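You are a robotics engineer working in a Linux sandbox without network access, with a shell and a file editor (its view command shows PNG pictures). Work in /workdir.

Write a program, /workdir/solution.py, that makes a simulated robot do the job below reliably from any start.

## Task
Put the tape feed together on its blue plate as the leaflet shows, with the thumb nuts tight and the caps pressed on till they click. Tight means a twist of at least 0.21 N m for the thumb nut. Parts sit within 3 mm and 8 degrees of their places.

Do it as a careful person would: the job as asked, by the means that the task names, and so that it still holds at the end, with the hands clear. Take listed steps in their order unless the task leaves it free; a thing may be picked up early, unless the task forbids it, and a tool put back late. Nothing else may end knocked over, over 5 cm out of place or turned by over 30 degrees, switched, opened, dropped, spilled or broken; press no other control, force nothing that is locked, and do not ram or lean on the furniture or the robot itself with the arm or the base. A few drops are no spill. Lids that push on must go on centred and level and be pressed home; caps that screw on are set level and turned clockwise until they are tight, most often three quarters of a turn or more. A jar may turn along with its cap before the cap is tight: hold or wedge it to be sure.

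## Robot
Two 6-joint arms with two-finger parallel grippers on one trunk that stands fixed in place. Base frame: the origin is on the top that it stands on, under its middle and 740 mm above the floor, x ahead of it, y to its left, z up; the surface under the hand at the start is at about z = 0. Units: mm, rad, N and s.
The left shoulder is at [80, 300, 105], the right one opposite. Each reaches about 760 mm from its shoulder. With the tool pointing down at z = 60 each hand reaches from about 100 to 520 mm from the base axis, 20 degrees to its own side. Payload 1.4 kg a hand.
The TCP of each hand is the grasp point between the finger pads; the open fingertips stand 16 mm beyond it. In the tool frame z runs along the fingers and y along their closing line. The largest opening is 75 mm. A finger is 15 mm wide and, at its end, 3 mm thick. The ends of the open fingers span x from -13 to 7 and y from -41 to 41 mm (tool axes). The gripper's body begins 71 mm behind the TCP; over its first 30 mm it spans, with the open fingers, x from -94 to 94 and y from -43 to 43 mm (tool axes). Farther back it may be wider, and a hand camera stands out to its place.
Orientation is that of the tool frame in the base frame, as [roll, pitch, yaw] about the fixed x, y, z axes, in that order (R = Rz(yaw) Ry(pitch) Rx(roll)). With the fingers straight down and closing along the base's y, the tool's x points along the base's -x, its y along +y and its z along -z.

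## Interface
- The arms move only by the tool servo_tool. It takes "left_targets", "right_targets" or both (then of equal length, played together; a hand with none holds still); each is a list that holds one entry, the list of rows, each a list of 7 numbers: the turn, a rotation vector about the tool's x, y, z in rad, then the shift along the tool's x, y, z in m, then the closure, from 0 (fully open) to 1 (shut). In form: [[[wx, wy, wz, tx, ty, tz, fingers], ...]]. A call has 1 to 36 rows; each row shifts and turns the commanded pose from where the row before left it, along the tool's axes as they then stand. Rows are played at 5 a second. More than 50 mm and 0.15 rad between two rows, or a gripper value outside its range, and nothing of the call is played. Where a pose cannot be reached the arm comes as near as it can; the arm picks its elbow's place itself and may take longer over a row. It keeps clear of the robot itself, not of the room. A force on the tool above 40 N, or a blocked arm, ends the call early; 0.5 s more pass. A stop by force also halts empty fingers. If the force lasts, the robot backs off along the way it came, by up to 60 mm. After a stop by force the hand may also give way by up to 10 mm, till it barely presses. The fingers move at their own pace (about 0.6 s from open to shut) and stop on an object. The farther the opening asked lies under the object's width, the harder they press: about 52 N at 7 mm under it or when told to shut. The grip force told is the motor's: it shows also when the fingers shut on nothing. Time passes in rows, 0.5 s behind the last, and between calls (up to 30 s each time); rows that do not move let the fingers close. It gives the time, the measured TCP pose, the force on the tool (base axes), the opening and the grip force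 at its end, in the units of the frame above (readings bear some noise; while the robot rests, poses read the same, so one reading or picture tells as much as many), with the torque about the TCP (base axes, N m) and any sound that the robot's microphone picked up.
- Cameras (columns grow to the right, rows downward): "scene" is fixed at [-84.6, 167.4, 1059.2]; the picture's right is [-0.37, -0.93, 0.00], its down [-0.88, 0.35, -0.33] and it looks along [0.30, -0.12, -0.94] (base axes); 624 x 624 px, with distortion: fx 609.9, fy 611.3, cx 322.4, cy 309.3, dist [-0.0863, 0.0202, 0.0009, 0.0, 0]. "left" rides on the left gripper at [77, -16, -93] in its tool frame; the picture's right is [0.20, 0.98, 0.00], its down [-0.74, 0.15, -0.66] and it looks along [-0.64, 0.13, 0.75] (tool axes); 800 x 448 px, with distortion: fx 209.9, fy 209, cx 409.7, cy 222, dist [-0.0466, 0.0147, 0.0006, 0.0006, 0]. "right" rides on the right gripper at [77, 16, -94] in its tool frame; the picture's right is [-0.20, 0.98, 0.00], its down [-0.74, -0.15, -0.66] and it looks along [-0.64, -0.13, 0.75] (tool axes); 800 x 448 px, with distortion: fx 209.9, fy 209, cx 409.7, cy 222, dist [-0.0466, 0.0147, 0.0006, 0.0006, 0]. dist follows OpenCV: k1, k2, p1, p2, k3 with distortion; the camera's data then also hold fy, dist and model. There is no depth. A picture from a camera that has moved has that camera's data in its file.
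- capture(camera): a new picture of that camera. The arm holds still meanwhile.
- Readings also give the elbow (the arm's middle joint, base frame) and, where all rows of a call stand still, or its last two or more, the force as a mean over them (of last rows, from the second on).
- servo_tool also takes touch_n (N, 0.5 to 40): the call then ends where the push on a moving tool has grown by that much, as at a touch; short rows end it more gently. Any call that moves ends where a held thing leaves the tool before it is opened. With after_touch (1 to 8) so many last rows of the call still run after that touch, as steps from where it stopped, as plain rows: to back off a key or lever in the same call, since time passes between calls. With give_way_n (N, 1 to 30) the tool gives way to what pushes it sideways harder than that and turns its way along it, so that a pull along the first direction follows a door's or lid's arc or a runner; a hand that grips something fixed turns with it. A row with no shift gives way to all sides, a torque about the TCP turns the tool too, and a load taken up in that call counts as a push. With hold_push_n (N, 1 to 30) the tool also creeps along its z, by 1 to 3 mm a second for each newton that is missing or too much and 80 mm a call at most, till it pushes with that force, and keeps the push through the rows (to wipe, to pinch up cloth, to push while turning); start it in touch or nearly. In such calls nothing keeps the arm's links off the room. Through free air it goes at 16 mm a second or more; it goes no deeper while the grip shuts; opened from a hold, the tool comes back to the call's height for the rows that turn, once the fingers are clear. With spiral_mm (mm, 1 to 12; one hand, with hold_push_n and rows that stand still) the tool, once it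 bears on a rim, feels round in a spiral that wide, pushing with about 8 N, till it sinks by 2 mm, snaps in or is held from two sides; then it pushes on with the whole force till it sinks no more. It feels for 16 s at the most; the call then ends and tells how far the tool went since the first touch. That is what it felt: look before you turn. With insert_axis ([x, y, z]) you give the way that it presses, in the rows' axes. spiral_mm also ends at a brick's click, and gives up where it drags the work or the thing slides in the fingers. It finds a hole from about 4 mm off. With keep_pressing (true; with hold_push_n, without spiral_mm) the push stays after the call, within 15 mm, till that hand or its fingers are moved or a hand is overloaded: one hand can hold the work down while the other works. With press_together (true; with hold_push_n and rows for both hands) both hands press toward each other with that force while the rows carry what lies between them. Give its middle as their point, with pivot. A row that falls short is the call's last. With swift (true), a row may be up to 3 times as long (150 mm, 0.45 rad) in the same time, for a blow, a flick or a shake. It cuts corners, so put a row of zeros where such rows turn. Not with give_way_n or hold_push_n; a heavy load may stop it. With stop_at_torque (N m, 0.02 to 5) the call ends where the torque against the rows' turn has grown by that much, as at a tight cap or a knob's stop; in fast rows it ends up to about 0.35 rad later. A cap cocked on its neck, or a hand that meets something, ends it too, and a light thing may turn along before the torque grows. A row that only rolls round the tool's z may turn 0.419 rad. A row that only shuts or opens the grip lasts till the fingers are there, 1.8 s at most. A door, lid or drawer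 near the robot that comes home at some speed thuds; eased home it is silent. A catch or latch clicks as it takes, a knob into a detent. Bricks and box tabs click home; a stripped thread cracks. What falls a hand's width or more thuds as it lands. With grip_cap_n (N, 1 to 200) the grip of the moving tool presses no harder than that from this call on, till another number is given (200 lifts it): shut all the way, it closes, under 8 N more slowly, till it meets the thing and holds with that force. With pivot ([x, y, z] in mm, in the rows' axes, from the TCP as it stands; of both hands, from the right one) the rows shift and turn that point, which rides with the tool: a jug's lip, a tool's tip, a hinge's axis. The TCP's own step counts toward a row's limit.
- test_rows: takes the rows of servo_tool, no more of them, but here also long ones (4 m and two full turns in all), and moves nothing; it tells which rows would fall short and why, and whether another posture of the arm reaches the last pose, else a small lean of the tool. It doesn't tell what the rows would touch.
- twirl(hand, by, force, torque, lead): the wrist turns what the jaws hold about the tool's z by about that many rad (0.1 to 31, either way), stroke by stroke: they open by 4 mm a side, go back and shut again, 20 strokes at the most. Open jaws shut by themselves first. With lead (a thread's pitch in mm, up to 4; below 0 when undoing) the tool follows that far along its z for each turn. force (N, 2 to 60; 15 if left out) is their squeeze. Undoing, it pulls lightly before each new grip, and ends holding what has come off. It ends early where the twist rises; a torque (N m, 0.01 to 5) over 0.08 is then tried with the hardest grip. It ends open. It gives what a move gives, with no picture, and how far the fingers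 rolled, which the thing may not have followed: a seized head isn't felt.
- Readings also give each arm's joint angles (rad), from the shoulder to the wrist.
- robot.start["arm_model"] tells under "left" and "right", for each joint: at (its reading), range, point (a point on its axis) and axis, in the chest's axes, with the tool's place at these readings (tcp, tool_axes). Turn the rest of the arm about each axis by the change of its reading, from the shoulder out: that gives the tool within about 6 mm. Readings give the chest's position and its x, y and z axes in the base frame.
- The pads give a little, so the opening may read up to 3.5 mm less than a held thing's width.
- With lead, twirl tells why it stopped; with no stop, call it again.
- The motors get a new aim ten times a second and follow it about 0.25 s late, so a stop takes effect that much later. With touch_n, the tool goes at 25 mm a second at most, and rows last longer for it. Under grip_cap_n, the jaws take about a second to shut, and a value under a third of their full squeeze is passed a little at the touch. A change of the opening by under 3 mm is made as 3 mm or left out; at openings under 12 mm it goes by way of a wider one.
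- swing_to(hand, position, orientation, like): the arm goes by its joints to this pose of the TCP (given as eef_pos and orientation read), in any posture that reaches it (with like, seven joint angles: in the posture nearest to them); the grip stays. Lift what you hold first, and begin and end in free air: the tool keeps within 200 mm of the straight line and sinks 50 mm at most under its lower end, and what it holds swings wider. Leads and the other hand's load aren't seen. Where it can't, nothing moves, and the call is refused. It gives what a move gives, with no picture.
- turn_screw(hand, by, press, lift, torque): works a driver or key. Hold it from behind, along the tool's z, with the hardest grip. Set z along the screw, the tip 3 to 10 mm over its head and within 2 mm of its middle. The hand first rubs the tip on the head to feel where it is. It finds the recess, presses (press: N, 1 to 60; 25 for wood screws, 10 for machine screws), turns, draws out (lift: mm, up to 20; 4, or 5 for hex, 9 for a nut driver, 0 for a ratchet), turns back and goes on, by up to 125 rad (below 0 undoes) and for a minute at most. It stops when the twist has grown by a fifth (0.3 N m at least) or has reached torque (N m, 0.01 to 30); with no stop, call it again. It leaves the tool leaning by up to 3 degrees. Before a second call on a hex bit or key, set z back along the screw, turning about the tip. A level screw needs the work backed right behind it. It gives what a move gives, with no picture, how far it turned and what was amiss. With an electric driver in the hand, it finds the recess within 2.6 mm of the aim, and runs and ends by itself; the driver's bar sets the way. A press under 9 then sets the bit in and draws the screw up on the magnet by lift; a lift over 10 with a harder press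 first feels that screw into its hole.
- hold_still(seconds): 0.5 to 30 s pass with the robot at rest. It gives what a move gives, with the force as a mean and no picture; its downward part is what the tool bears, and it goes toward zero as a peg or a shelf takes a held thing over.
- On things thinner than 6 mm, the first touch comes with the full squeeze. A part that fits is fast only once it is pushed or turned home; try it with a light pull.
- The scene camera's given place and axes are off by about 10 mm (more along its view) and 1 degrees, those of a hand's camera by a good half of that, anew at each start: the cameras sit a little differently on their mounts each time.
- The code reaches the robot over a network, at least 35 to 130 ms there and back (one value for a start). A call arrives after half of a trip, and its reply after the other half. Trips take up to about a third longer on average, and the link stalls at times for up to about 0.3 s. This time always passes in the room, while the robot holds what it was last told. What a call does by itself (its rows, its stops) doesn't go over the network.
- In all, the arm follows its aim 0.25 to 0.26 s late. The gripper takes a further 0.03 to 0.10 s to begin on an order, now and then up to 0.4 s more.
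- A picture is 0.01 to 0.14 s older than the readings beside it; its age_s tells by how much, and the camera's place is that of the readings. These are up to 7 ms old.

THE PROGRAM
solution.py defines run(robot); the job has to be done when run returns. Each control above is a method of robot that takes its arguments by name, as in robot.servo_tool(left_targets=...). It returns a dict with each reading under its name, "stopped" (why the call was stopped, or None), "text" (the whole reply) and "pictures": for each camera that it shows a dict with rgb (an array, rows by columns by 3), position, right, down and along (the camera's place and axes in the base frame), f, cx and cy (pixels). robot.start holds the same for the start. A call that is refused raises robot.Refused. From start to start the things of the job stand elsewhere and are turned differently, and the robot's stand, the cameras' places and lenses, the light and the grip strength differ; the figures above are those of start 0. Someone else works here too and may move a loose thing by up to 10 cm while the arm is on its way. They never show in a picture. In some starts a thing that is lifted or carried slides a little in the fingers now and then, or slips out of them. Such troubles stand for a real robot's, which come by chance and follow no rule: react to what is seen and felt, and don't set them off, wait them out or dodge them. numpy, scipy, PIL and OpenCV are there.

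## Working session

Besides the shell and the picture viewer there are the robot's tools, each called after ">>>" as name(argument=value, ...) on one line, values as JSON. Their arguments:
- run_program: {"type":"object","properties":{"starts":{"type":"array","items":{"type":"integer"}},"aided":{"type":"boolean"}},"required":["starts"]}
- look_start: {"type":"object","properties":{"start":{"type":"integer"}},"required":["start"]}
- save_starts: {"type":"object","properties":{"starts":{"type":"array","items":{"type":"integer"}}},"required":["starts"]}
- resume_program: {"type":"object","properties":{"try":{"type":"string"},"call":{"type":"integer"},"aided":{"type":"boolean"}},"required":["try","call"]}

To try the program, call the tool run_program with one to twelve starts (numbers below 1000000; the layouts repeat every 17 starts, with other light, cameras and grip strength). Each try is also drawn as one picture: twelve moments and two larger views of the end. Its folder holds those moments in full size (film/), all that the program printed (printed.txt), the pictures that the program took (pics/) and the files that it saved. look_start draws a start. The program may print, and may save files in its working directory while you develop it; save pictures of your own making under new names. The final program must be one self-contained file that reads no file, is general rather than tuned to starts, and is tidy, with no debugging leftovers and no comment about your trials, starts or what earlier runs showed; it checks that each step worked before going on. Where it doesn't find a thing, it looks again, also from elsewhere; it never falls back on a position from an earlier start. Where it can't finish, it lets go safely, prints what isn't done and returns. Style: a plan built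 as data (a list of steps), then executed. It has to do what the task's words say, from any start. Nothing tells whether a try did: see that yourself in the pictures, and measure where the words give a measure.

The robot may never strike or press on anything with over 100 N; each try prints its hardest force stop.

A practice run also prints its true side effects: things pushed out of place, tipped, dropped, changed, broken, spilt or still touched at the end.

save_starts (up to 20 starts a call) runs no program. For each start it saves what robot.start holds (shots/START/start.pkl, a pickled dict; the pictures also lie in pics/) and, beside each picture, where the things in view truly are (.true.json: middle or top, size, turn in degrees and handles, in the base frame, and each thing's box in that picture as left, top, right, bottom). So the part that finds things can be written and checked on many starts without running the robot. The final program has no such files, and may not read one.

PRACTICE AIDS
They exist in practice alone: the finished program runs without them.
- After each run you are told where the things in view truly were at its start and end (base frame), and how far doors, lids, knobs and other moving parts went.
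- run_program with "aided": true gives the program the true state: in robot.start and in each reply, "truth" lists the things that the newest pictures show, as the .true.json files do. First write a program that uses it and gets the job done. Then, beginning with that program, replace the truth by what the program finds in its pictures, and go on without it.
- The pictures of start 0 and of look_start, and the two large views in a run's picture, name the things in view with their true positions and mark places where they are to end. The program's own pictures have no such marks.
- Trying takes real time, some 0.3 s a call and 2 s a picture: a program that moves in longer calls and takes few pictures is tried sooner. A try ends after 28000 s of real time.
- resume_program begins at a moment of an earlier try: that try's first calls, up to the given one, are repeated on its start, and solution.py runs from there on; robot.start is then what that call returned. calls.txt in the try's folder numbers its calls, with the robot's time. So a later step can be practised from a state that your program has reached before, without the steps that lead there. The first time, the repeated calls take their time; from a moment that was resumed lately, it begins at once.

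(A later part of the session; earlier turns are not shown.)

```bash
cd /workdir && cat mk.sh && wc -l src/*.py dev/*.py
```

```text
#!/bin/bash
cd /workdir; cat src/*.py "$@" > solution.py; python -c "import ast;ast.parse(open('solution.py').read())"
   235 src/a_geometry.py
    93 src/b_kit.py
   303 src/c_vision.py
   129 src/d_model.py
   195 src/e_hand.py
   157 src/f_bench.py
   167 src/g_plan.py
   244 src/h_steps.py
   128 src/i_run.py
    41 dev/ba.py
    79 dev/base.py
    89 dev/e1.py
   107 dev/e2.py
    14 dev/e3.py
   102 dev/ef.py
    33 dev/exp.py
    70 dev/fing2.py
    44 dev/kin.py
    15 dev/lib.py
    13 dev/p1.py
    45 dev/p10.py
    20 dev/p2.py
    17 dev/p3.py
    40 dev/p4.py
    34 dev/p5.py
    16 dev/p6.py
    24 dev/p7.py
    39 dev/p8.py
    27 dev/p9.py
    28 dev/parts.py
    16 dev/sv.py
    32 dev/t1.py
    20 dev/t10.py
    11 dev/t11.py
    18 dev/t12.py
    19 dev/t13.py
    39 dev/t14.py
    14 dev/t15.py
    26 dev/t16.py
    15 dev/t17.py
    11 dev/t2.py
    11 dev/t3.py
    22 dev/t4.py
    23 dev/t5.py
    20 dev/t6.py
    18 dev/t7.py
    13 dev/t8.py
    23 dev/t9.py
    23 dev/vw.py
  2922 total
```

```bash
cd /workdir && cat src/a_geometry.py src/b_kit.py
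```

```text
"""Puts the tape feed together on its blue plate, in the order of the leaflet.

Lengths are in mm and angles in rad. Things are found by fitting their outlines to the pictures.
The plate, whose shape is known, serves to work out where each hand truly is.
"""
import itertools
from dataclasses import dataclass, field
from functools import cache, cached_property

import cv2
import numpy as np

UP = np.array([0.0, 0.0, 1.0])
AMPLE = 20.0


# ---------------------------------------------------------------- poses and shapes

def turn(vector):
    """Rotation matrix of a rotation vector."""
    return cv2.Rodrigues(np.asarray(vector, float))[0]


def turn_vector(R):
    """Rotation vector of a rotation matrix."""
    axis = np.array([R[2, 1] - R[1, 2], R[0, 2] - R[2, 0], R[1, 0] - R[0, 1]]) / 2
    sine, cosine = np.linalg.norm(axis), (np.trace(R) - 1) / 2
    if cosine < -0.99:
        return cv2.Rodrigues(R)[0].ravel()
    return axis * (np.arctan2(sine, cosine) / sine if sine > 1e-9 else 1.0)


def turn_onto(a, b):
    """The shortest rotation that takes the unit vector a to the unit vector b."""
    axis = np.cross(a, b)
    sine = np.linalg.norm(axis)
    return turn(axis / sine * np.arctan2(sine, a @ b)) if sine > 1e-9 else np.eye(3)


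def wrap(angle, period=2 * np.pi):
    return (angle + period / 2) % period - period / 2


def unit(v):
    return v / np.maximum(np.linalg.norm(v, axis=-1, keepdims=True), 1e-9)


def heading(bearing):
    return np.array([np.cos(bearing), np.sin(bearing), 0.0])


def flat_gap(a, b):
    """Distance between two points as seen from above."""
    return float(np.hypot(a[0] - b[0], a[1] - b[1]))


class Pose:
    """A rigid placing: a @ b chains two of them, and pose(points) maps points."""

    def __init__(self, p=(0, 0, 0), R=None):
        self.p = np.array(p, float)
        self.R = np.eye(3) if R is None else R

    @staticmethod
    def upright(p, yaw=0.0):
        return Pose(p, turn(UP * yaw))

    def __call__(self, points):
        return np.asarray(points, float) @ self.R.T + self.p

    def __matmul__(self, other):
        return Pose(self(other.p), self.R @ other.R)

    @property
    def inverse(self):
        return Pose(-self.p @ self.R, self.R.T)

    @property
    def yaw(self):
        return float(np.arctan2(-self.R[0, 1], self.R[1, 1]))

    @property
    def tilt(self):
        return float(np.arccos(np.clip(self.R[2, 2], -1, 1)))

    def shifted(self, by):
        return Pose(self.p + by, self.R)

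    def nudged(self, twist):
        """Shifted by twist[:3] and turned by twist[3:] about its own origin, in the outer axes."""
        return Pose(self.p + twist[:3], turn(twist[3:]) @ self.R)

    def twist_to(self, other):
        return np.r_[other.p - self.p, turn_vector(other.R @ self.R.T)]


def segment(a, b, step):
    """Points and tangents along a straight edge."""
    a, b = np.array(a, float), np.array(b, float)
    count = max(1, int(np.linalg.norm(b - a) / step))
    points = a + (b - a) * ((np.arange(count) + 0.5) / count)[:, None]
    return points, np.tile(unit(b - a), (count, 1))


def circle(x, y, z, r, step):
    """Points and tangents round a level circle."""
    count = max(10, int(2 * np.pi * r / step))
    angle = np.arange(count) * 2 * np.pi / count
    c, s = np.cos(angle), np.sin(angle)
    return np.c_[x + r * c, y + r * s, np.full(count, z)], np.c_[-s, c, np.zeros(count)]


@dataclass(frozen=True)
class Drum:
    """An upright cylinder."""
    r: float
    z0: float
    z1: float
    x: float = 0.0
    y: float = 0.0

    def distance(self, points):
        radial = np.hypot(points[:, 0] - self.x, points[:, 1] - self.y) - self.r
        axial = np.maximum(self.z0 - points[:, 2], points[:, 2] - self.z1)
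        return np.hypot(np.maximum(radial, 0), np.maximum(axial, 0)) + np.minimum(np.maximum(radial, axial), 0)

    def cuts(self, eye, points, swell):
        """Which of the lines from the eye to the points pass through it."""
        o, d = eye[:2] - (self.x, self.y), points - eye + 1e-9
        a, b = (d[:, :2] ** 2).sum(1), d[:, :2] @ o
        square = b * b - a * (o @ o - (self.r + swell) ** 2)
        root = np.sqrt(np.maximum(square, 0))
        ends = (np.array([[self.z0 - swell], [self.z1 + swell]]) - eye[2]) / d[:, 2]
        enter = np.maximum(np.maximum((-b - root) / a, ends.min(0)), 0)
        leave = np.minimum(np.minimum((root - b) / a, ends.max(0)), 1)
        return (square > 0) & (enter < leave)

    def edges(self, eye, step):
        found = [circle(self.x, self.y, z, self.r, step) for z in (self.z0, self.z1)]
        away = flat_gap(eye, (self.x, self.y))
        if away > self.r and self.z1 - self.z0 > 5:
            for sign in (-1, 1):
                angle = np.arctan2(eye[1] - self.y, eye[0] - self.x) + sign * np.arccos(self.r / away)
                x, y = self.x + self.r * np.cos(angle), self.y + self.r * np.sin(angle)
                found.append(segment((x, y, self.z0), (x, y, self.z1), step * 1.5))
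        return found


class Prism:
    """A convex solid between two level rectangles, each given as (x0, x1, y0, y1, z)."""

    def __init__(self, one, other):
        self.corners = np.array([[(x0, y0, z), (x1, y0, z), (x1, y1, z), (x0, y1, z)]
                                 for x0, x1, y0, y1, z in (one, other)], float)
        a, b = self.corners
        self.z1 = max(one[4], other[4])
        normals = np.vstack([np.cross(np.roll(a, -1, 0) - a, b - a), UP, UP])
        anchors = np.vstack([a, a[0], b[0]])
        inward = ((self.corners.mean((0, 1)) - anchors) * normals).sum(1) > 0
        self.normals = unit(np.where(inward[:, None], -normals, normals))
        self.offsets = (self.normals * anchors).sum(1)

    def distance(self, points):
        return (points @ self.normals.T - self.offsets).max(1)

    def cuts(self, eye, points, swell):
        """Which of the lines from the eye to the points pass through it."""
        rate = (points - eye) @ self.normals.T + 1e-9
        meet = (self.offsets + swell - self.normals @ eye) / rate
        return np.where(rate < 0, meet, 0).max(1) < np.minimum(np.where(rate > 0, meet, 1).min(1), 1)

    def edges(self, eye, step):
        a, b = self.corners
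        return [segment(p, q, step) for i in range(4)
                for p, q in ((a[i - 1], a[i]), (b[i - 1], b[i]), (a[i], b[i]))]


def block(x0, x1, y0, y1, z0, z1):
    return Prism((x0, x1, y0, y1, z0), (x0, x1, y0, y1, z1))


@dataclass(eq=False)
class Shape:
    """Solids in their own frame, the colours they may show and the circles (x, y, z, r) drawn on them."""
    solids: list
    hues: str = 'black'
    marks: list = field(default_factory=list)

    @cached_property
    def points(self):
        return self.edges(np.zeros(3), 7)[0]

    @cached_property
    def bounds(self):
        return self.points.min(0), self.points.max(0)

    @property
    def height(self):
        return self.bounds[1][2]

    def cuts(self, eye, points, swell):
        return np.any([solid.cuts(eye, points, swell) for solid in self.solids], axis=0)

    def edges(self, eye, step):
        found = [edge for solid in self.solids for edge in solid.edges(eye, step)]
        found += [circle(*mark, step) for mark in self.marks]
        return np.vstack([edge[0] for edge in found]), np.vstack([edge[1] for edge in found])


@dataclass(eq=False)
class Body:
    """A shape that stands somewhere."""
    shape: Shape
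    pose: Pose

    @property
    def points(self):
        return self.pose(self.shape.points)

    @property
    def middle(self):
        return self.pose(UP * self.shape.height / 2)

    def gap(self, points, floor):
        """How near the nearest of the points comes to those of its solids that rise above the floor."""
        local, (low, high) = self.pose.inverse(points), self.shape.bounds
        local = local[((local > low - AMPLE) & (local < high + AMPLE)).all(1)]
        solids = [solid for solid in self.shape.solids if len(local) and self.pose.p[2] + solid.z1 > floor]
        return min([AMPLE] + [solid.distance(local).min() for solid in solids])

    def cuts(self, eye, points, swell):
        back = self.pose.inverse
        return self.shape.cuts(back(eye), back(points), swell)


# ---------------------------------------------------------------- the kit and the gripper

# Colours as (log red/green, log blue/green, log brightness) against the green top, each with its spread.
HUES = {
    'top': ((0.0, -0.01, -0.15), (0.05, 0.06, 0.6)),
    'blue': ((0.03, 0.30, 0.0), (0.04, 0.06, 0.6)),
    'steel': ((0.12, 0.20, 0.5), (0.03, 0.04, 0.35)),
    'black': ((0.12, 0.19, -0.85), (0.08, 0.09, 0.3)),
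    'white': ((0.15, 0.11, 0.6), (0.03, 0.035, 0.35)),
    'cream': ((0.2, -0.02, 0.55), (0.04, 0.06, 0.4)),
    'brass': ((0.3, -0.75, 0.3), (0.13, 0.28, 0.6)),
    'orange': ((0.78, -0.5, 0.4), (0.12, 0.16, 0.5)),
    'green': ((-0.52, -0.18, -0.3), (0.16, 0.08, 0.5)),
    'red': ((1.0, 0.05, 0.2), (0.25, 0.12, 0.5)),
}

DECK = 12.0
SPINDLE, NEAR_GUIDE, FAR_GUIDE = (15.2, 80.75), (-48.25, 18.2), (45.35, -12.0)
NEAR_AXLE, FAR_AXLE, PINS = (-27.1, -66.3), (27.3, -66.3), ((-19.2, -116.7), (19.2, -116.7))
PLATE = Shape([block(-74.9, 74.9, -130, 130, 0, DECK), block(-11.6, 11.6, 130, 152.4, 0, 4.2),
               block(-11.6, 11.6, -152.4, -130, 0, 4.2), Drum(3.8, DECK, 74.9, *SPINDLE)]
              + [Drum(r, DECK, z, *at) for at in (NEAR_GUIDE, FAR_GUIDE) for r, z in ((8.8, 19.9), (3.8, 53.5))]
              + [Drum(r, DECK, z, *at) for at in (NEAR_AXLE, FAR_AXLE) for r, z in ((6.4, 44.2), (3.8, 70.4))]
              + [Drum(2.8, DECK, 27, *at) for at in PINS], 'blue')


@dataclass(frozen=True)
class Grip:
    """A way to take a part: its width there, the fingertips' height, the hand's turn and how far short of the middle."""
    width: float
    tips: float
    yaw: float = 0.0
    back: float = 0.0


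@dataclass(eq=False)
class Kind(Shape):
    """A kind of part, with the origin in the middle of its foot."""
    name: str = ''
    grips: list = field(default_factory=list)
    round: bool = True
    soft: bool = False


WASHER = Kind([Drum(20.05, 0, 8)], 'red', [(0, 0, 8, 4.5)], 'brake washer', [Grip(40, 1.5)], soft=True)
PLATTER = Kind([Drum(39.2, 2.6, 3), Drum(12, 3, 23)], 'steel white', [(0, 0, 23, 4.5)], 'platter', [Grip(24, 7)])
REEL = Kind([Drum(28.8, 0, 19)], 'cream white', [(0, 0, 19, 15)], 'reel', [Grip(57.5, 4)])
KEEPER = Kind([Drum(35, 0, 3), Drum(11.8, 3, 16)], 'black', [(0, 0, 16, 4.5)], 'keeper', [Grip(23.5, 5.5)])
BUSH = Kind([Drum(11.9, 0, 10)], 'brass', [(0, 0, 10, 7.1)], 'bush', [Grip(24, 2)])
DRIVE_ROLLER, PINCH_ROLLER = (Kind([Drum(25.6, 0, 22)], hue, [(0, 0, 22, 13.7), (0, 0, 22, 7.1)], name, [Grip(51, 5)])
                              for hue, name in (('green', 'drive roller'), ('orange', 'pinch roller')))
BRIDGE = Kind([block(-43.8, 43.8, -13, 13, 9.4, 10)], 'steel white', [(x, 0, 10, 4.6) for x in (-27.1, 27.1)],
              'bridge', [Grip(26, 2), Grip(26, 2, back=20)], round=False)
GUIDE_ROLLER = Kind([Drum(16, 0, 2), Drum(12, 2, 22), Drum(16, 22, 24)], 'white cream steel', [(0, 0, 24, 4.5)],
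                    'guide roller', [Grip(32, 1)])
TAPE_GUIDE = Kind([block(-28.2, 28.2, -9, 9, 0, 20), block(-11, -2.3, -9, 9, 20, 40), block(2.3, 11, -9, 9, 20, 40)],
                  'brass', [(x, 0, 20, 3.6) for x in (-19.2, 19.2)], 'tape guide',
                  [Grip(18, 8), Grip(18, 6, back=20), Grip(56.4, 5, np.pi / 2)], round=False)
NUT = Kind([Drum(7, 0, 4.8), Drum(13.7, 4.8, 15)], 'brass', [(0, 0, 15, 4.15)], 'thumb nut', [Grip(27.5, 4)])
CAP = Kind([Drum(8.85, 0, 12.8)], 'red', [], 'cap', [Grip(17.7, 2)])
KINDS = (WASHER, PLATTER, REEL, KEEPER, BUSH, DRIVE_ROLLER, PINCH_ROLLER, BRIDGE, GUIDE_ROLLER, TAPE_GUIDE, NUT, CAP)

# A finger in the tool frame, from its tip up: z, x of its far edge, y of its inner and outer face.
FINGER_LEVELS = ((16, -4.2, 0.1, 2.56), (0, -18.5, 0.16, 5.45), (-11.7, -29.1, 0.94, 7.54),
                 (-32, -47.3, 2.17, 15.97), (-54, -75, 3.3, 25.1), (-71, -94, 3.3, 25.1))
FINGER_FRONT, FINGER_TIP, WIDEST = 7.0, 16.0, 75.0


def fingers(opening):
    """Both fingers in the tool frame."""
    def section(level, sign):
        z, far, inner, outer = level
        return far, FINGER_FRONT, sign * (opening / 2 + inner), sign * (opening / 2 + outer), z
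    return Shape([Prism(section(a, sign), section(b, sign))
                  for sign in (-1, 1) for a, b in zip(FINGER_LEVELS, FINGER_LEVELS[1:])])


@cache
def gripper_points(opening, outward):
    """Points on the fingers, body, camera and wrist of the left (outward 1) or right gripper, in the tool frame."""
    levels, points = np.array(FINGER_LEVELS[::-1]), []
    for z in (16, 12, 7, 1, -6, -13, -21, -30, -39, -48, -58):
        far, inner, outer = (np.interp(z, levels[:, 0], levels[:, i]) for i in (1, 2, 3))
        points += [(x, sign * (opening / 2 + y), z) for x in np.linspace(far, FINGER_FRONT, int((19 - far) / 7))
                   for y in (inner, outer) for sign in (-1, 1)]
    half = max(44, opening / 2 + 26)
    points += itertools.product(range(-96, 17, 14), np.linspace(-half, half, 9), [-70])
    points += itertools.product((-96, -40, 16), (-half, 0, half), [-85])
    points += itertools.product((66, 81, 96), np.array([0, 16, 32]) * -outward, (-82, -100, -116))
    points += [(x, -12 * outward, -95) for x in (25, 38, 52)]
    return np.vstack([points] + [circle(-42, 0, z, 34, 20)[0] for z in (-105, -135, -170, -210)])
```

```bash
cd /workdir && cat src/c_vision.py src/d_model.py
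```

```text
# ---------------------------------------------------------------- pictures

def camera_pose(picture):
    """The camera's pose as the picture tells it."""
    u, _, v = np.linalg.svd(np.array([picture['right'], picture['down'], picture['along']], float).T)
    return Pose(picture['position'], u @ v)


def stiffness(shift, spin):
    """Information matrix of a pose that is known to within these spreads (one, or one per axis)."""
    return np.diag(1 / np.r_[np.broadcast_to(shift, 3), np.broadcast_to(spin, 3)] ** 2)


def carry(lever):
    """Takes a twist about one point to the same motion as a twist about a point that lies a lever away."""
    matrix = np.eye(6)
    matrix[:3, 3:] = np.cross(np.eye(3), lever).T
    return matrix


def sample(image, pixels):
    pixels = pixels.astype(np.float32)
    return cv2.remap(image, pixels[..., 0], pixels[..., 1], cv2.INTER_LINEAR, borderMode=cv2.BORDER_REPLICATE)


class Shot:
    """A picture, where it was taken from, and which colour each pixel shows."""

    def __init__(self, picture, pose):
        self.pose = pose
        self.focal = np.array([picture['f'], picture.get('fy', picture['f'])], float)
        self.centre = np.array([picture['cx'], picture['cy']], float)
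        self.distortion = np.r_[np.array(picture.get('dist', []), float), np.zeros(5)][:5]
        rgb = np.asarray(picture['rgb'], np.float32)
        self.size = np.array(rgb.shape[1::-1])
        self.tone = (rgb / 255) ** 1.6
        self.hues = self._classify(np.log(cv2.GaussianBlur(rgb, (0, 0), 0.7) + 3))

    def _classify(self, logs):
        x, y = np.meshgrid(np.arange(60.0, 560, 8), np.arange(-480.0, 360, 8))
        pixels = self.project(np.stack([x, y, 0 * x], -1))
        top = sample(logs, pixels)[self.shows(pixels)]
        if len(top) < 50:
            top = logs[::8, ::8].reshape(-1, 3)
        green = top[:, 1] - (top[:, 0] + top[:, 2]) / 2
        logs = logs - np.median(top[green > np.percentile(green, 85) - 0.07], axis=0)
        red, green, blue = cv2.split(logs)
        traits = red - green, blue - green, np.maximum(np.maximum(red, green), blue)
        best, hues = np.full(red.shape, 16, np.float32), np.full(red.shape, -1, np.int8)
        for index, (means, spreads) in enumerate(HUES.values()):
            gap = sum(((trait - mean) / spread) ** 2 for trait, mean, spread in zip(traits, means, spreads))
            hues[gap < best] = index
            best = np.minimum(best, gap)
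        return hues

    def mask(self, hues):
        return np.isin(self.hues, [list(HUES).index(hue) for hue in hues.split()]).astype(np.float32)

    def from_above(self, hues, points):
        """How much of these colours the picture shows at each of a grid of points."""
        pixels = self.project(points)
        return sample(self.mask(hues), pixels) * self.shows(pixels)

    def blobs(self, hues):
        """The convex outlines of the patches of these colours."""
        mask = cv2.morphologyEx(self.mask(hues).astype(np.uint8), cv2.MORPH_OPEN, np.ones((2, 2), np.uint8))
        rims = cv2.findContours(mask, cv2.RETR_EXTERNAL, cv2.CHAIN_APPROX_SIMPLE)[0]
        hulls = [cv2.convexHull(rim).astype(np.float32) - 0.5 for rim in rims]
        return [hull for hull in hulls if cv2.contourArea(hull) > 20]

    def hull(self, body):
        return cv2.convexHull(self.project(body.points).astype(np.float32))

    def project(self, points):
        local = (points - self.pose.p) @ self.pose.R
        x, y = (np.clip(local[..., i] / np.maximum(local[..., 2], 1e-3), -4, 4) for i in (0, 1))
        k1, k2, p1, p2, k3 = self.distortion
        r2 = x * x + y * y
        gain = 1 + r2 * (k1 + r2 * (k2 + r2 * k3))
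        bent = np.stack([x * gain + 2 * p1 * x * y + p2 * (r2 + 2 * x * x),
                         y * gain + p1 * (r2 + 2 * y * y) + 2 * p2 * x * y], -1)
        return np.where(local[..., 2:] > 1, bent * self.focal + self.centre, -1e4)

    def on_level(self, pixels, z):
        """Where the lines of sight of these pixels meet the level z; not a number where they never do."""
        matrix = np.array([[self.focal[0], 0, self.centre[0]], [0, self.focal[1], self.centre[1]], [0, 0, 1]])
        flat = cv2.undistortPointsIter(np.asarray(pixels, float).reshape(-1, 1, 2), matrix, self.distortion,
                                       None, None, (cv2.TERM_CRITERIA_COUNT, 30, 0))[:, 0]
        rays = np.c_[flat, np.ones(len(flat))] @ self.pose.R.T
        return self.pose.p + rays * ((z - self.pose.p[2]) / np.where(rays[:, 2] < -0.05, rays[:, 2], np.nan))[:, None]

    def grain(self, point):
        """How many mm a pixel spans at that point."""
        return float(np.linalg.norm(point - self.pose.p) / self.focal[0])

    def shows(self, pixels, margin=3):
        return ((pixels > margin) & (pixels < self.size - 1 - margin)).all(-1)


class Outline:
    """Points on those edges of a body that a shot should show, each with the direction across its edge.

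    On the silhouette that direction points outward.
    """

    def __init__(self, shot, body, screens):
        shape, eye = body.shape, body.pose.inverse(shot.pose.p)
        pixel = np.linalg.norm(eye) / shot.focal[0]
        points, tangents = shape.edges(eye, 1.6 * pixel)
        world = body.pose(points)
        pixels = shot.project(world)
        keep = shot.shows(pixels, 4) & ~shape.cuts(eye, points, -0.25)
        self.expected = int(keep.sum())
        for screen in screens:
            keep &= ~screen.cuts(shot.pose.p, world + 4 * unit(shot.pose.p - world), pixel)
        self.points, self.pixels, world = points[keep], pixels[keep], world[keep]
        across = unit(np.cross(tangents[keep], self.points - eye)) * pixel
        hits = [shape.cuts(eye, eye + 3 * (self.points + by * across - eye), 0) for by in (0.2, -0.2, 2.5, -2.5)]
        self.rim = hits[0] != hits[1]
        across[hits[0] & self.rim] *= -1
        along = shot.project(world + 0.1 * tangents[keep] @ body.pose.R.T) - self.pixels
        self.weights = np.minimum(np.linalg.norm(along, axis=1) * 10 * pixel, 1) * (self.rim | (hits[2] & hits[3]))
        self.normals = unit(along[:, ::-1] * (-1, 1))
        outward = shot.project(body.pose(self.points + across)) - self.pixels
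        self.normals[(outward * self.normals).sum(1) < 0] *= -1

    def profiles(self, image, steps):
        lines = self.pixels[:, None] + self.normals[:, None] * steps[:, None]
        sideways = (self.normals[:, ::-1] * (-0.8, 0.8))[:, None]
        return (sample(image, lines - sideways) + sample(image, lines) + sample(image, lines + sideways)) / 3

    def colour_steps(self, mask, reach):
        """How far out from each silhouette point the body's colour ends, and how clearly."""
        steps = np.arange(-reach - 3.0, reach + 3.5)
        sums = np.cumsum(np.pad(self.profiles(mask, steps), ((0, 0), (1, 0))), axis=1)
        drops = (sums[:, 3:-4] - sums[:, :-7] - sums[:, 7:] + sums[:, 4:-3]) / 3
        best = (drops - 0.3 * np.abs(steps[3:-3]) / reach).argmax(1)
        return steps[3:-3][best], self.rim * (drops[np.arange(len(best)), best] > 0.5)

    def sharp_steps(self, tone, reach):
        """How far across from each point the picture has an edge, to a fraction of a pixel, and how clearly."""
        steps = np.arange(-reach - 1.75, reach + 2, 0.5)
        lines = self.profiles(tone, steps)
        slopes = np.linalg.norm(lines[:, 3:] - lines[:, :-3], axis=2)
        middles, rows = steps[:-3] + 0.75, np.arange(len(lines))
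        peaks = (slopes[:, 2:-2] >= slopes[:, 1:-3]) & (slopes[:, 2:-2] >= slopes[:, 3:-1])
        score = peaks * slopes[:, 2:-2] * np.exp(-(middles[2:-2] / reach) ** 2 * 1.5)
        best = score.argmax(1) + 2
        before, peak, after = (slopes[rows, best + i] for i in (-2, 0, 2))
        offsets = middles[best] + np.clip(0.5 * (after - before) / np.maximum(2 * peak - before - after, 1e-6), -0.6, 0.6)
        contrast = peak / (np.linalg.norm(lines[rows, best + 1] + lines[rows, best + 2], axis=1) / 2 + 0.06)
        return offsets, peaks.any(1) * np.clip((contrast - 0.06) / 0.12, 0, 1)


@dataclass
class Fit:
    """A pose that was fitted to a picture, and how well the picture bears it out."""
    pose: Pose
    information: np.ndarray
    support: float = 0.0
    colour: float = 0.0
    share: float = 0.0


def fit_body(shot, body, prior, screens=(), coarse=(5,), fine=(2.5, 1.5, 1.5), start=None, select=None):
    """Moves a body till its edges lie on those in the picture: by its colour first, then finely.

    coarse and fine tell how many pixels to search in each round. The prior holds the body to where it was given,
    and select may rule out points of its shape.
    """
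    pose, mask = start or body.pose, shot.mask(body.shape.hues)
    for stage, reach in enumerate((*coarse, *fine)):
        outline = Outline(shot, Body(body.shape, pose), screens)
        if len(outline.points) < 8:
            return Fit(body.pose, np.zeros((6, 6)))
        wanted = outline.weights * (select(outline.points) if select else 1)
        sides = outline.profiles(mask, np.array([-3.0, -2, 2, 3]))
        coloured = sides[:, :2].max(1) > sides[:, 2:].min(1) + 0.3
        if stage < len(coarse):
            offsets, trust = outline.colour_steps(mask, reach)
        else:
            offsets, trust = outline.sharp_steps(shot.tone, reach)
            trust = trust * np.where(outline.rim & ~coloured, 0.15, 1)
        targets, swell = outline.pixels + outline.normals * offsets[:, None], 0.0
        for _ in range(4):
            world = pose(outline.points)
            pixels = shot.project(world)
            misses = ((targets - pixels) * outline.normals).sum(1) - swell * outline.rim
            rates = ((shot.project(world[:, None] + 0.01 * np.eye(3)) - pixels[:, None]) * outline.normals[:, None]).sum(2) * 100
            rates = np.c_[rates, np.cross(world - pose.p, rates), outline.rim]
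            weights = wanted * trust / ((reach / 4) ** 2 + misses ** 2) / 3
            seen = rates.T @ (rates * weights[:, None])
            seen[6, 6] += 1 / 0.12 ** 2
            pull = rates.T @ (weights * misses) + np.r_[prior @ pose.twist_to(body.pose), -swell / 0.12 ** 2]
            step = np.linalg.solve(seen + np.pad(prior, (0, 1)), pull)
            pose, swell = pose.nudged(step[:6]), swell + step[6]
    return Fit(pose, seen[:6, :6] - np.outer(seen[:6, 6], seen[6, :6]) / seen[6, 6],
               support=float(wanted @ ((np.abs(misses) < 0.75) & (trust > 0.02)) / max(wanted.sum(), 1e-6)),
               colour=float(wanted @ (outline.rim & coloured) / max(wanted @ outline.rim, 1e-6)),
               share=len(outline.points) / max(outline.expected, 1))


def best_fit(shot, body, prior, screens=(), reach=8, start=None):
    """The better of two fits: one that goes by the body's colour first, and one by edges alone."""
    coarse = [by for by in (reach, reach / 2, reach / 5) if by > 4]
    return max(fit_body(shot, body, prior, screens, coarse, start=start),
               fit_body(shot, body, prior, screens, (), (5, 3, 2, 1.5, 1.5), start), key=lambda fit: fit.support)


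def camera_doubt(shot, body, shift, spin):
    """The prior for a body whose pose is known, in a picture whose camera is known only to within these spreads."""
    lever = carry(shot.pose.p - body.pose.p)
    return lever.T @ stiffness(shift, spin) @ lever


def find_plate(shot):
    """The plate's rough pose in a view from above, or None."""
    x, y = np.meshgrid(np.arange(0.0, 700, 2), np.arange(-600.0, 600, 2))
    grid = np.stack([x, y, np.full_like(x, DECK)], -1)
    blue = (cv2.blur(shot.from_above('blue', grid), (5, 5)) > 0.5).astype(np.uint8)
    blue = cv2.morphologyEx(blue, cv2.MORPH_OPEN, np.ones((7, 7), np.uint8))
    count, labels = cv2.connectedComponents(blue)
    found = []
    for label in range(1, count):
        middle, (a, b), angle = cv2.minAreaRect(grid[labels == label][:, :2].astype(np.float32))
        misfit = abs(min(a, b) - 150) + abs(max(a, b) - 260)
        if misfit < 50:
            found.append((misfit, Pose.upright((*middle, 0), wrap(np.radians(angle + 90 * (a > b)), np.pi))))
    return min(found, key=lambda entry: entry[0])[1] if found else None


def find_leaflet(shot, plate):
    """The room that the leaflet takes up behind the plate, as a list of one body or none."""
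    x, y = np.meshgrid(np.arange(80.0, 330, 3), np.arange(-420.0, 420, 3))
    grid = plate(np.stack([x, y, 0 * x], -1))
    covered = (shot.shows(shot.project(grid)) & (shot.from_above('top', grid) < 0.5)).astype(np.uint8)
    for operation, size in ((cv2.MORPH_CLOSE, 3), (cv2.MORPH_OPEN, 30)):
        covered = cv2.morphologyEx(covered, operation, np.ones((size, size), np.uint8), borderValue=0)
    count, labels = cv2.connectedComponents(covered)
    paper = np.bincount(labels.ravel(), shot.from_above('cream white', grid).ravel())
    if count < 2 or paper[1:].max() < 1000:
        return []
    board = labels == 1 + paper[1:].argmax()
    foot = x[board].min()
    edge = y[board & (x < foot + 25)]
    sides = edge.min() - 5, edge.max() + 5
    return [Body(Shape([Prism((foot, foot + 200, *sides, 0), (foot + 145, foot + 200, *sides, 270))]), plate)]


def overlap(one, other):
    """How much of the area of two convex outlines they share."""
    areas = cv2.contourArea(one), cv2.contourArea(other)
    shared = min(cv2.intersectConvexConvex(one, other)[0], *areas)
    return shared / max(sum(areas) - shared, 1e-6)


def centroid(hull):
    moments = cv2.moments(hull)
    return np.array([moments['m10'], moments['m01']]) / moments['m00']


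@dataclass(eq=False)
class Part(Body):
    """A loose part, how well a picture bore it out, and how many mm a pixel of that picture spanned there."""
    score: float = 0.0
    grain: float = np.inf


def match_part(shot, guess, screens, reach=5):
    """The part fitted to the picture near where it is guessed to stand."""
    fit = best_fit(shot, guess, stiffness([15, 15, 1], [0.004, 0.004, 0.2]), screens, reach)
    outline = Outline(shot, Body(guess.shape, fit.pose), screens) if fit.share > 0.4 else None
    if outline is None or not outline.rim.any():
        return Part(guess.shape, guess.pose)
    alone = outline.profiles(shot.mask('top blue'), np.array([3.0]))[outline.rim].mean()
    score = fit.support * fit.colour * min(1, alone / 0.6) * min(1, fit.share / 0.85)
    return Part(guess.shape, fit.pose, score, shot.grain(fit.pose.p))


def guess_parts(shot, kind, screens, grain):
    """Where patches of its colour and size hint at a part of this kind that stands on the top."""
    for blob in shot.blobs(kind.hues):
        middle = shot.on_level(centroid(blob), kind.height / 2)
        if not shot.grain(middle) < grain or any(screen.cuts(shot.pose.p, middle, 0)[0] for screen in screens):
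            continue
        yaws = [0] if kind.round else np.arange(12) * np.pi / 12
        bodies = [Body(kind, Pose.upright((*middle[0, :2], 0), yaw)) for yaw in yaws]
        likeness = [overlap(blob, shot.hull(body)) for body in bodies]
        if max(likeness) > 0.4:
            yield bodies[np.argmax(likeness)]


def find_parts(shot, screens, grain=3.0, expected=()):
    """The parts that a picture shows on the top, as far off as a pixel spans less than the grain."""
    matches = [match_part(shot, part, screens, 20) for part in expected]
    matches += [match_part(shot, guess, screens) for kind in KINDS for guess in guess_parts(shot, kind, screens, grain)]
    found = []
    for part in sorted(matches, key=lambda part: -part.score):
        if part.score > 0.4 and all(flat_gap(part.pose.p, other.pose.p) > 20 for other in found):
            found.append(part)
    return found


# ---------------------------------------------------------------- where the hands truly are

SIDES = ('left', 'right')
JOINTS = [0, 1, 3, 4, 5, 6]


def read_pose(reply, side):
    roll, pitch, yaw = reply[side + '_orientation']
    return Pose(reply[side + '_eef_pos'], turn([0, 0, yaw]) @ turn([0, pitch, 0]) @ turn([roll, 0, 0]))


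class Chain:
    """The joints of an arm, as its readings have them."""

    def __init__(self, start, side):
        model, chest = start['arm_model'][side], np.array(start['chest position'], float)
        axes = np.array(start['chest axes'], float)
        self.home, self.limits = np.array(model['at'])[JOINTS], np.array(model['range'])[JOINTS]
        self.points = np.array(model['point'])[JOINTS] @ axes + chest
        self.axes = unit(np.array(model['axis'])[JOINTS] @ axes)
        u, _, v = np.linalg.svd((np.array(model['tool_axes']) @ axes).T)
        self.tool = Pose(np.array(model['tcp']) @ axes + chest, u @ v)

    def forward(self, angles):
        """The tool's pose, and the twist that each joint gives it."""
        R, shift, axes, points = np.eye(3), np.zeros(3), [], []
        for axis, point, angle in zip(self.axes, self.points, angles - self.home):
            axes.append(R @ axis)
            points.append(R @ point + shift)
            R = R @ turn(axis * angle)
            shift = points[-1] - R @ point
        pose, axes = Pose(shift, R) @ self.tool, np.array(axes)
        return pose, np.vstack([np.cross(axes, pose.p - np.array(points)).T, axes.T])

    def bearing(self, point):
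        return float(np.arctan2(*(point - self.points[0])[1::-1]))

    def solve(self, pose, angles=None):
        """Joint angles for a pose, or None."""
        if angles is None:
            angles, bearing = self.home.copy(), self.bearing(pose.p)
            angles[0] = bearing * self.axes[0, 2]
            angles[5] = wrap(pose.yaw - bearing) * np.sign(self.axes[5, 2])
        scale = np.array([1, 1, 1, 200, 200, 200.0])
        for _ in range(25):
            at, twists = self.forward(angles)
            miss, twists = at.twist_to(pose) * scale, twists * scale[:, None]
            if miss @ miss < 1e-3:
                return angles
            step = np.linalg.solve(twists.T @ twists + 10 * np.eye(6), twists.T @ miss)
            angles = angles + step / max(1, np.abs(step).max() / 0.5)
        return None

    def slack(self, angles):
        """How far the nearest joint is from its end, or the elbow from being stretched."""
        if angles is None:
            return -1.0
        ends = np.minimum(angles - self.limits[:, 0], self.limits[:, 1] - angles)
        return float(min(ends.min(), angles[2] - 0.45))


class Calibration:
    """The errors of both arms' joints and camera mounts, and the plate's pose, fitted to all views so far.

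    Per arm the unknowns are six joint offsets, the sag of four joints and the twist of the camera's mount.
    """
    ARM = np.r_[0.01, 0.01, 0.025, 0.05, 0.05, 0.05, [0.012] * 4, [5.0] * 3, [0.008] * 3]
    SPREADS = np.r_[ARM, ARM, 40, 40, 0.05]
    PLAY = stiffness(0.45, 0.0028)

    def __init__(self, start, plate):
        self.chains = {side: Chain(start, side) for side in SIDES}
        self.mounts = {side: read_pose(start, side).inverse @ camera_pose(start['pictures'][side]) for side in SIDES}
        self.first_plate, self.values, self.views = plate, np.zeros(len(self.SPREADS)), []

    def _own(self, side):
        return SIDES.index(side) * len(self.ARM) + np.arange(len(self.ARM))

    @property
    def plate(self):
        x, y, yaw = self.values[-3:]
        return self.first_plate.nudged(np.array([x, y, 0, 0, 0, yaw]))

    def mount(self, side):
        """The camera in the tool frame."""
        return self.mounts[side].nudged(self.values[self._own(side)[10:]])

    def errors(self, side, angles):
        """True less read joint angles."""
        own, twists = self.values[self._own(side)], self.chains[side].forward(angles)[1]
        return own[:6] - np.r_[0, own[6:10] * twists[2, 1:5] / 300, 0]

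    def tool(self, side, read, angles):
        """The true pose of a tool that is read as given."""
        chain = self.chains[side]
        return chain.forward(angles + self.errors(side, angles))[0] @ chain.forward(angles)[0].inverse @ read

    def add(self, side, fit, camera, reading=None):
        """Takes in a fit of the plate (with the arm's reading) or of the fingers, made for that camera pose."""
        local = np.kron(np.eye(2), camera.R.T)
        self.views.append((side, camera.inverse @ fit.pose, local @ fit.information @ local.T, reading))
        for _ in range(2):
            total, pull = np.diag(1 / self.SPREADS ** 2), -self.values / self.SPREADS ** 2
            for view in self.views:
                miss, rates, weight = self._compare(*view)
                weight = weight / (1 + miss @ weight @ miss / 25)
                total += rates.T @ weight @ rates
                pull += rates.T @ weight @ miss
            self.values = self.values + np.linalg.solve(total, pull)

    def _compare(self, side, seen, information, reading):
        """The twist from the expected to the seen camera pose, its rates with the unknowns, and its weight."""
        own, rates = self._own(side), np.zeros((6, len(self.values)))
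        tool, target = (self.tool(side, *reading), self.plate) if reading else (Pose(), Pose())
        camera = tool @ self.mount(side)
        rates[:, own[10:]] = np.kron(np.eye(2), tool.R)
        axes, to_target = np.kron(np.eye(2), camera.R), carry(target.p - camera.p)
        weight = to_target.T @ axes @ information @ axes.T @ to_target
        play = stiffness(0.1, 0.001)
        if reading:
            twists = self.chains[side].forward(reading[1])[1]
            rates[:, own[:6]] = carry(camera.p - tool.p) @ twists
            rates[:, own[6:10]] = -rates[:, own[1:5]] * twists[2, 1:5] / 300
            rates[:, -3:] = -carry(camera.p - target.p)[:, [0, 1, 5]]
            play = self.PLAY
        weight = weight - weight @ np.linalg.solve(weight + play, weight)
        return camera.twist_to(target @ seen.inverse), rates, weight
```

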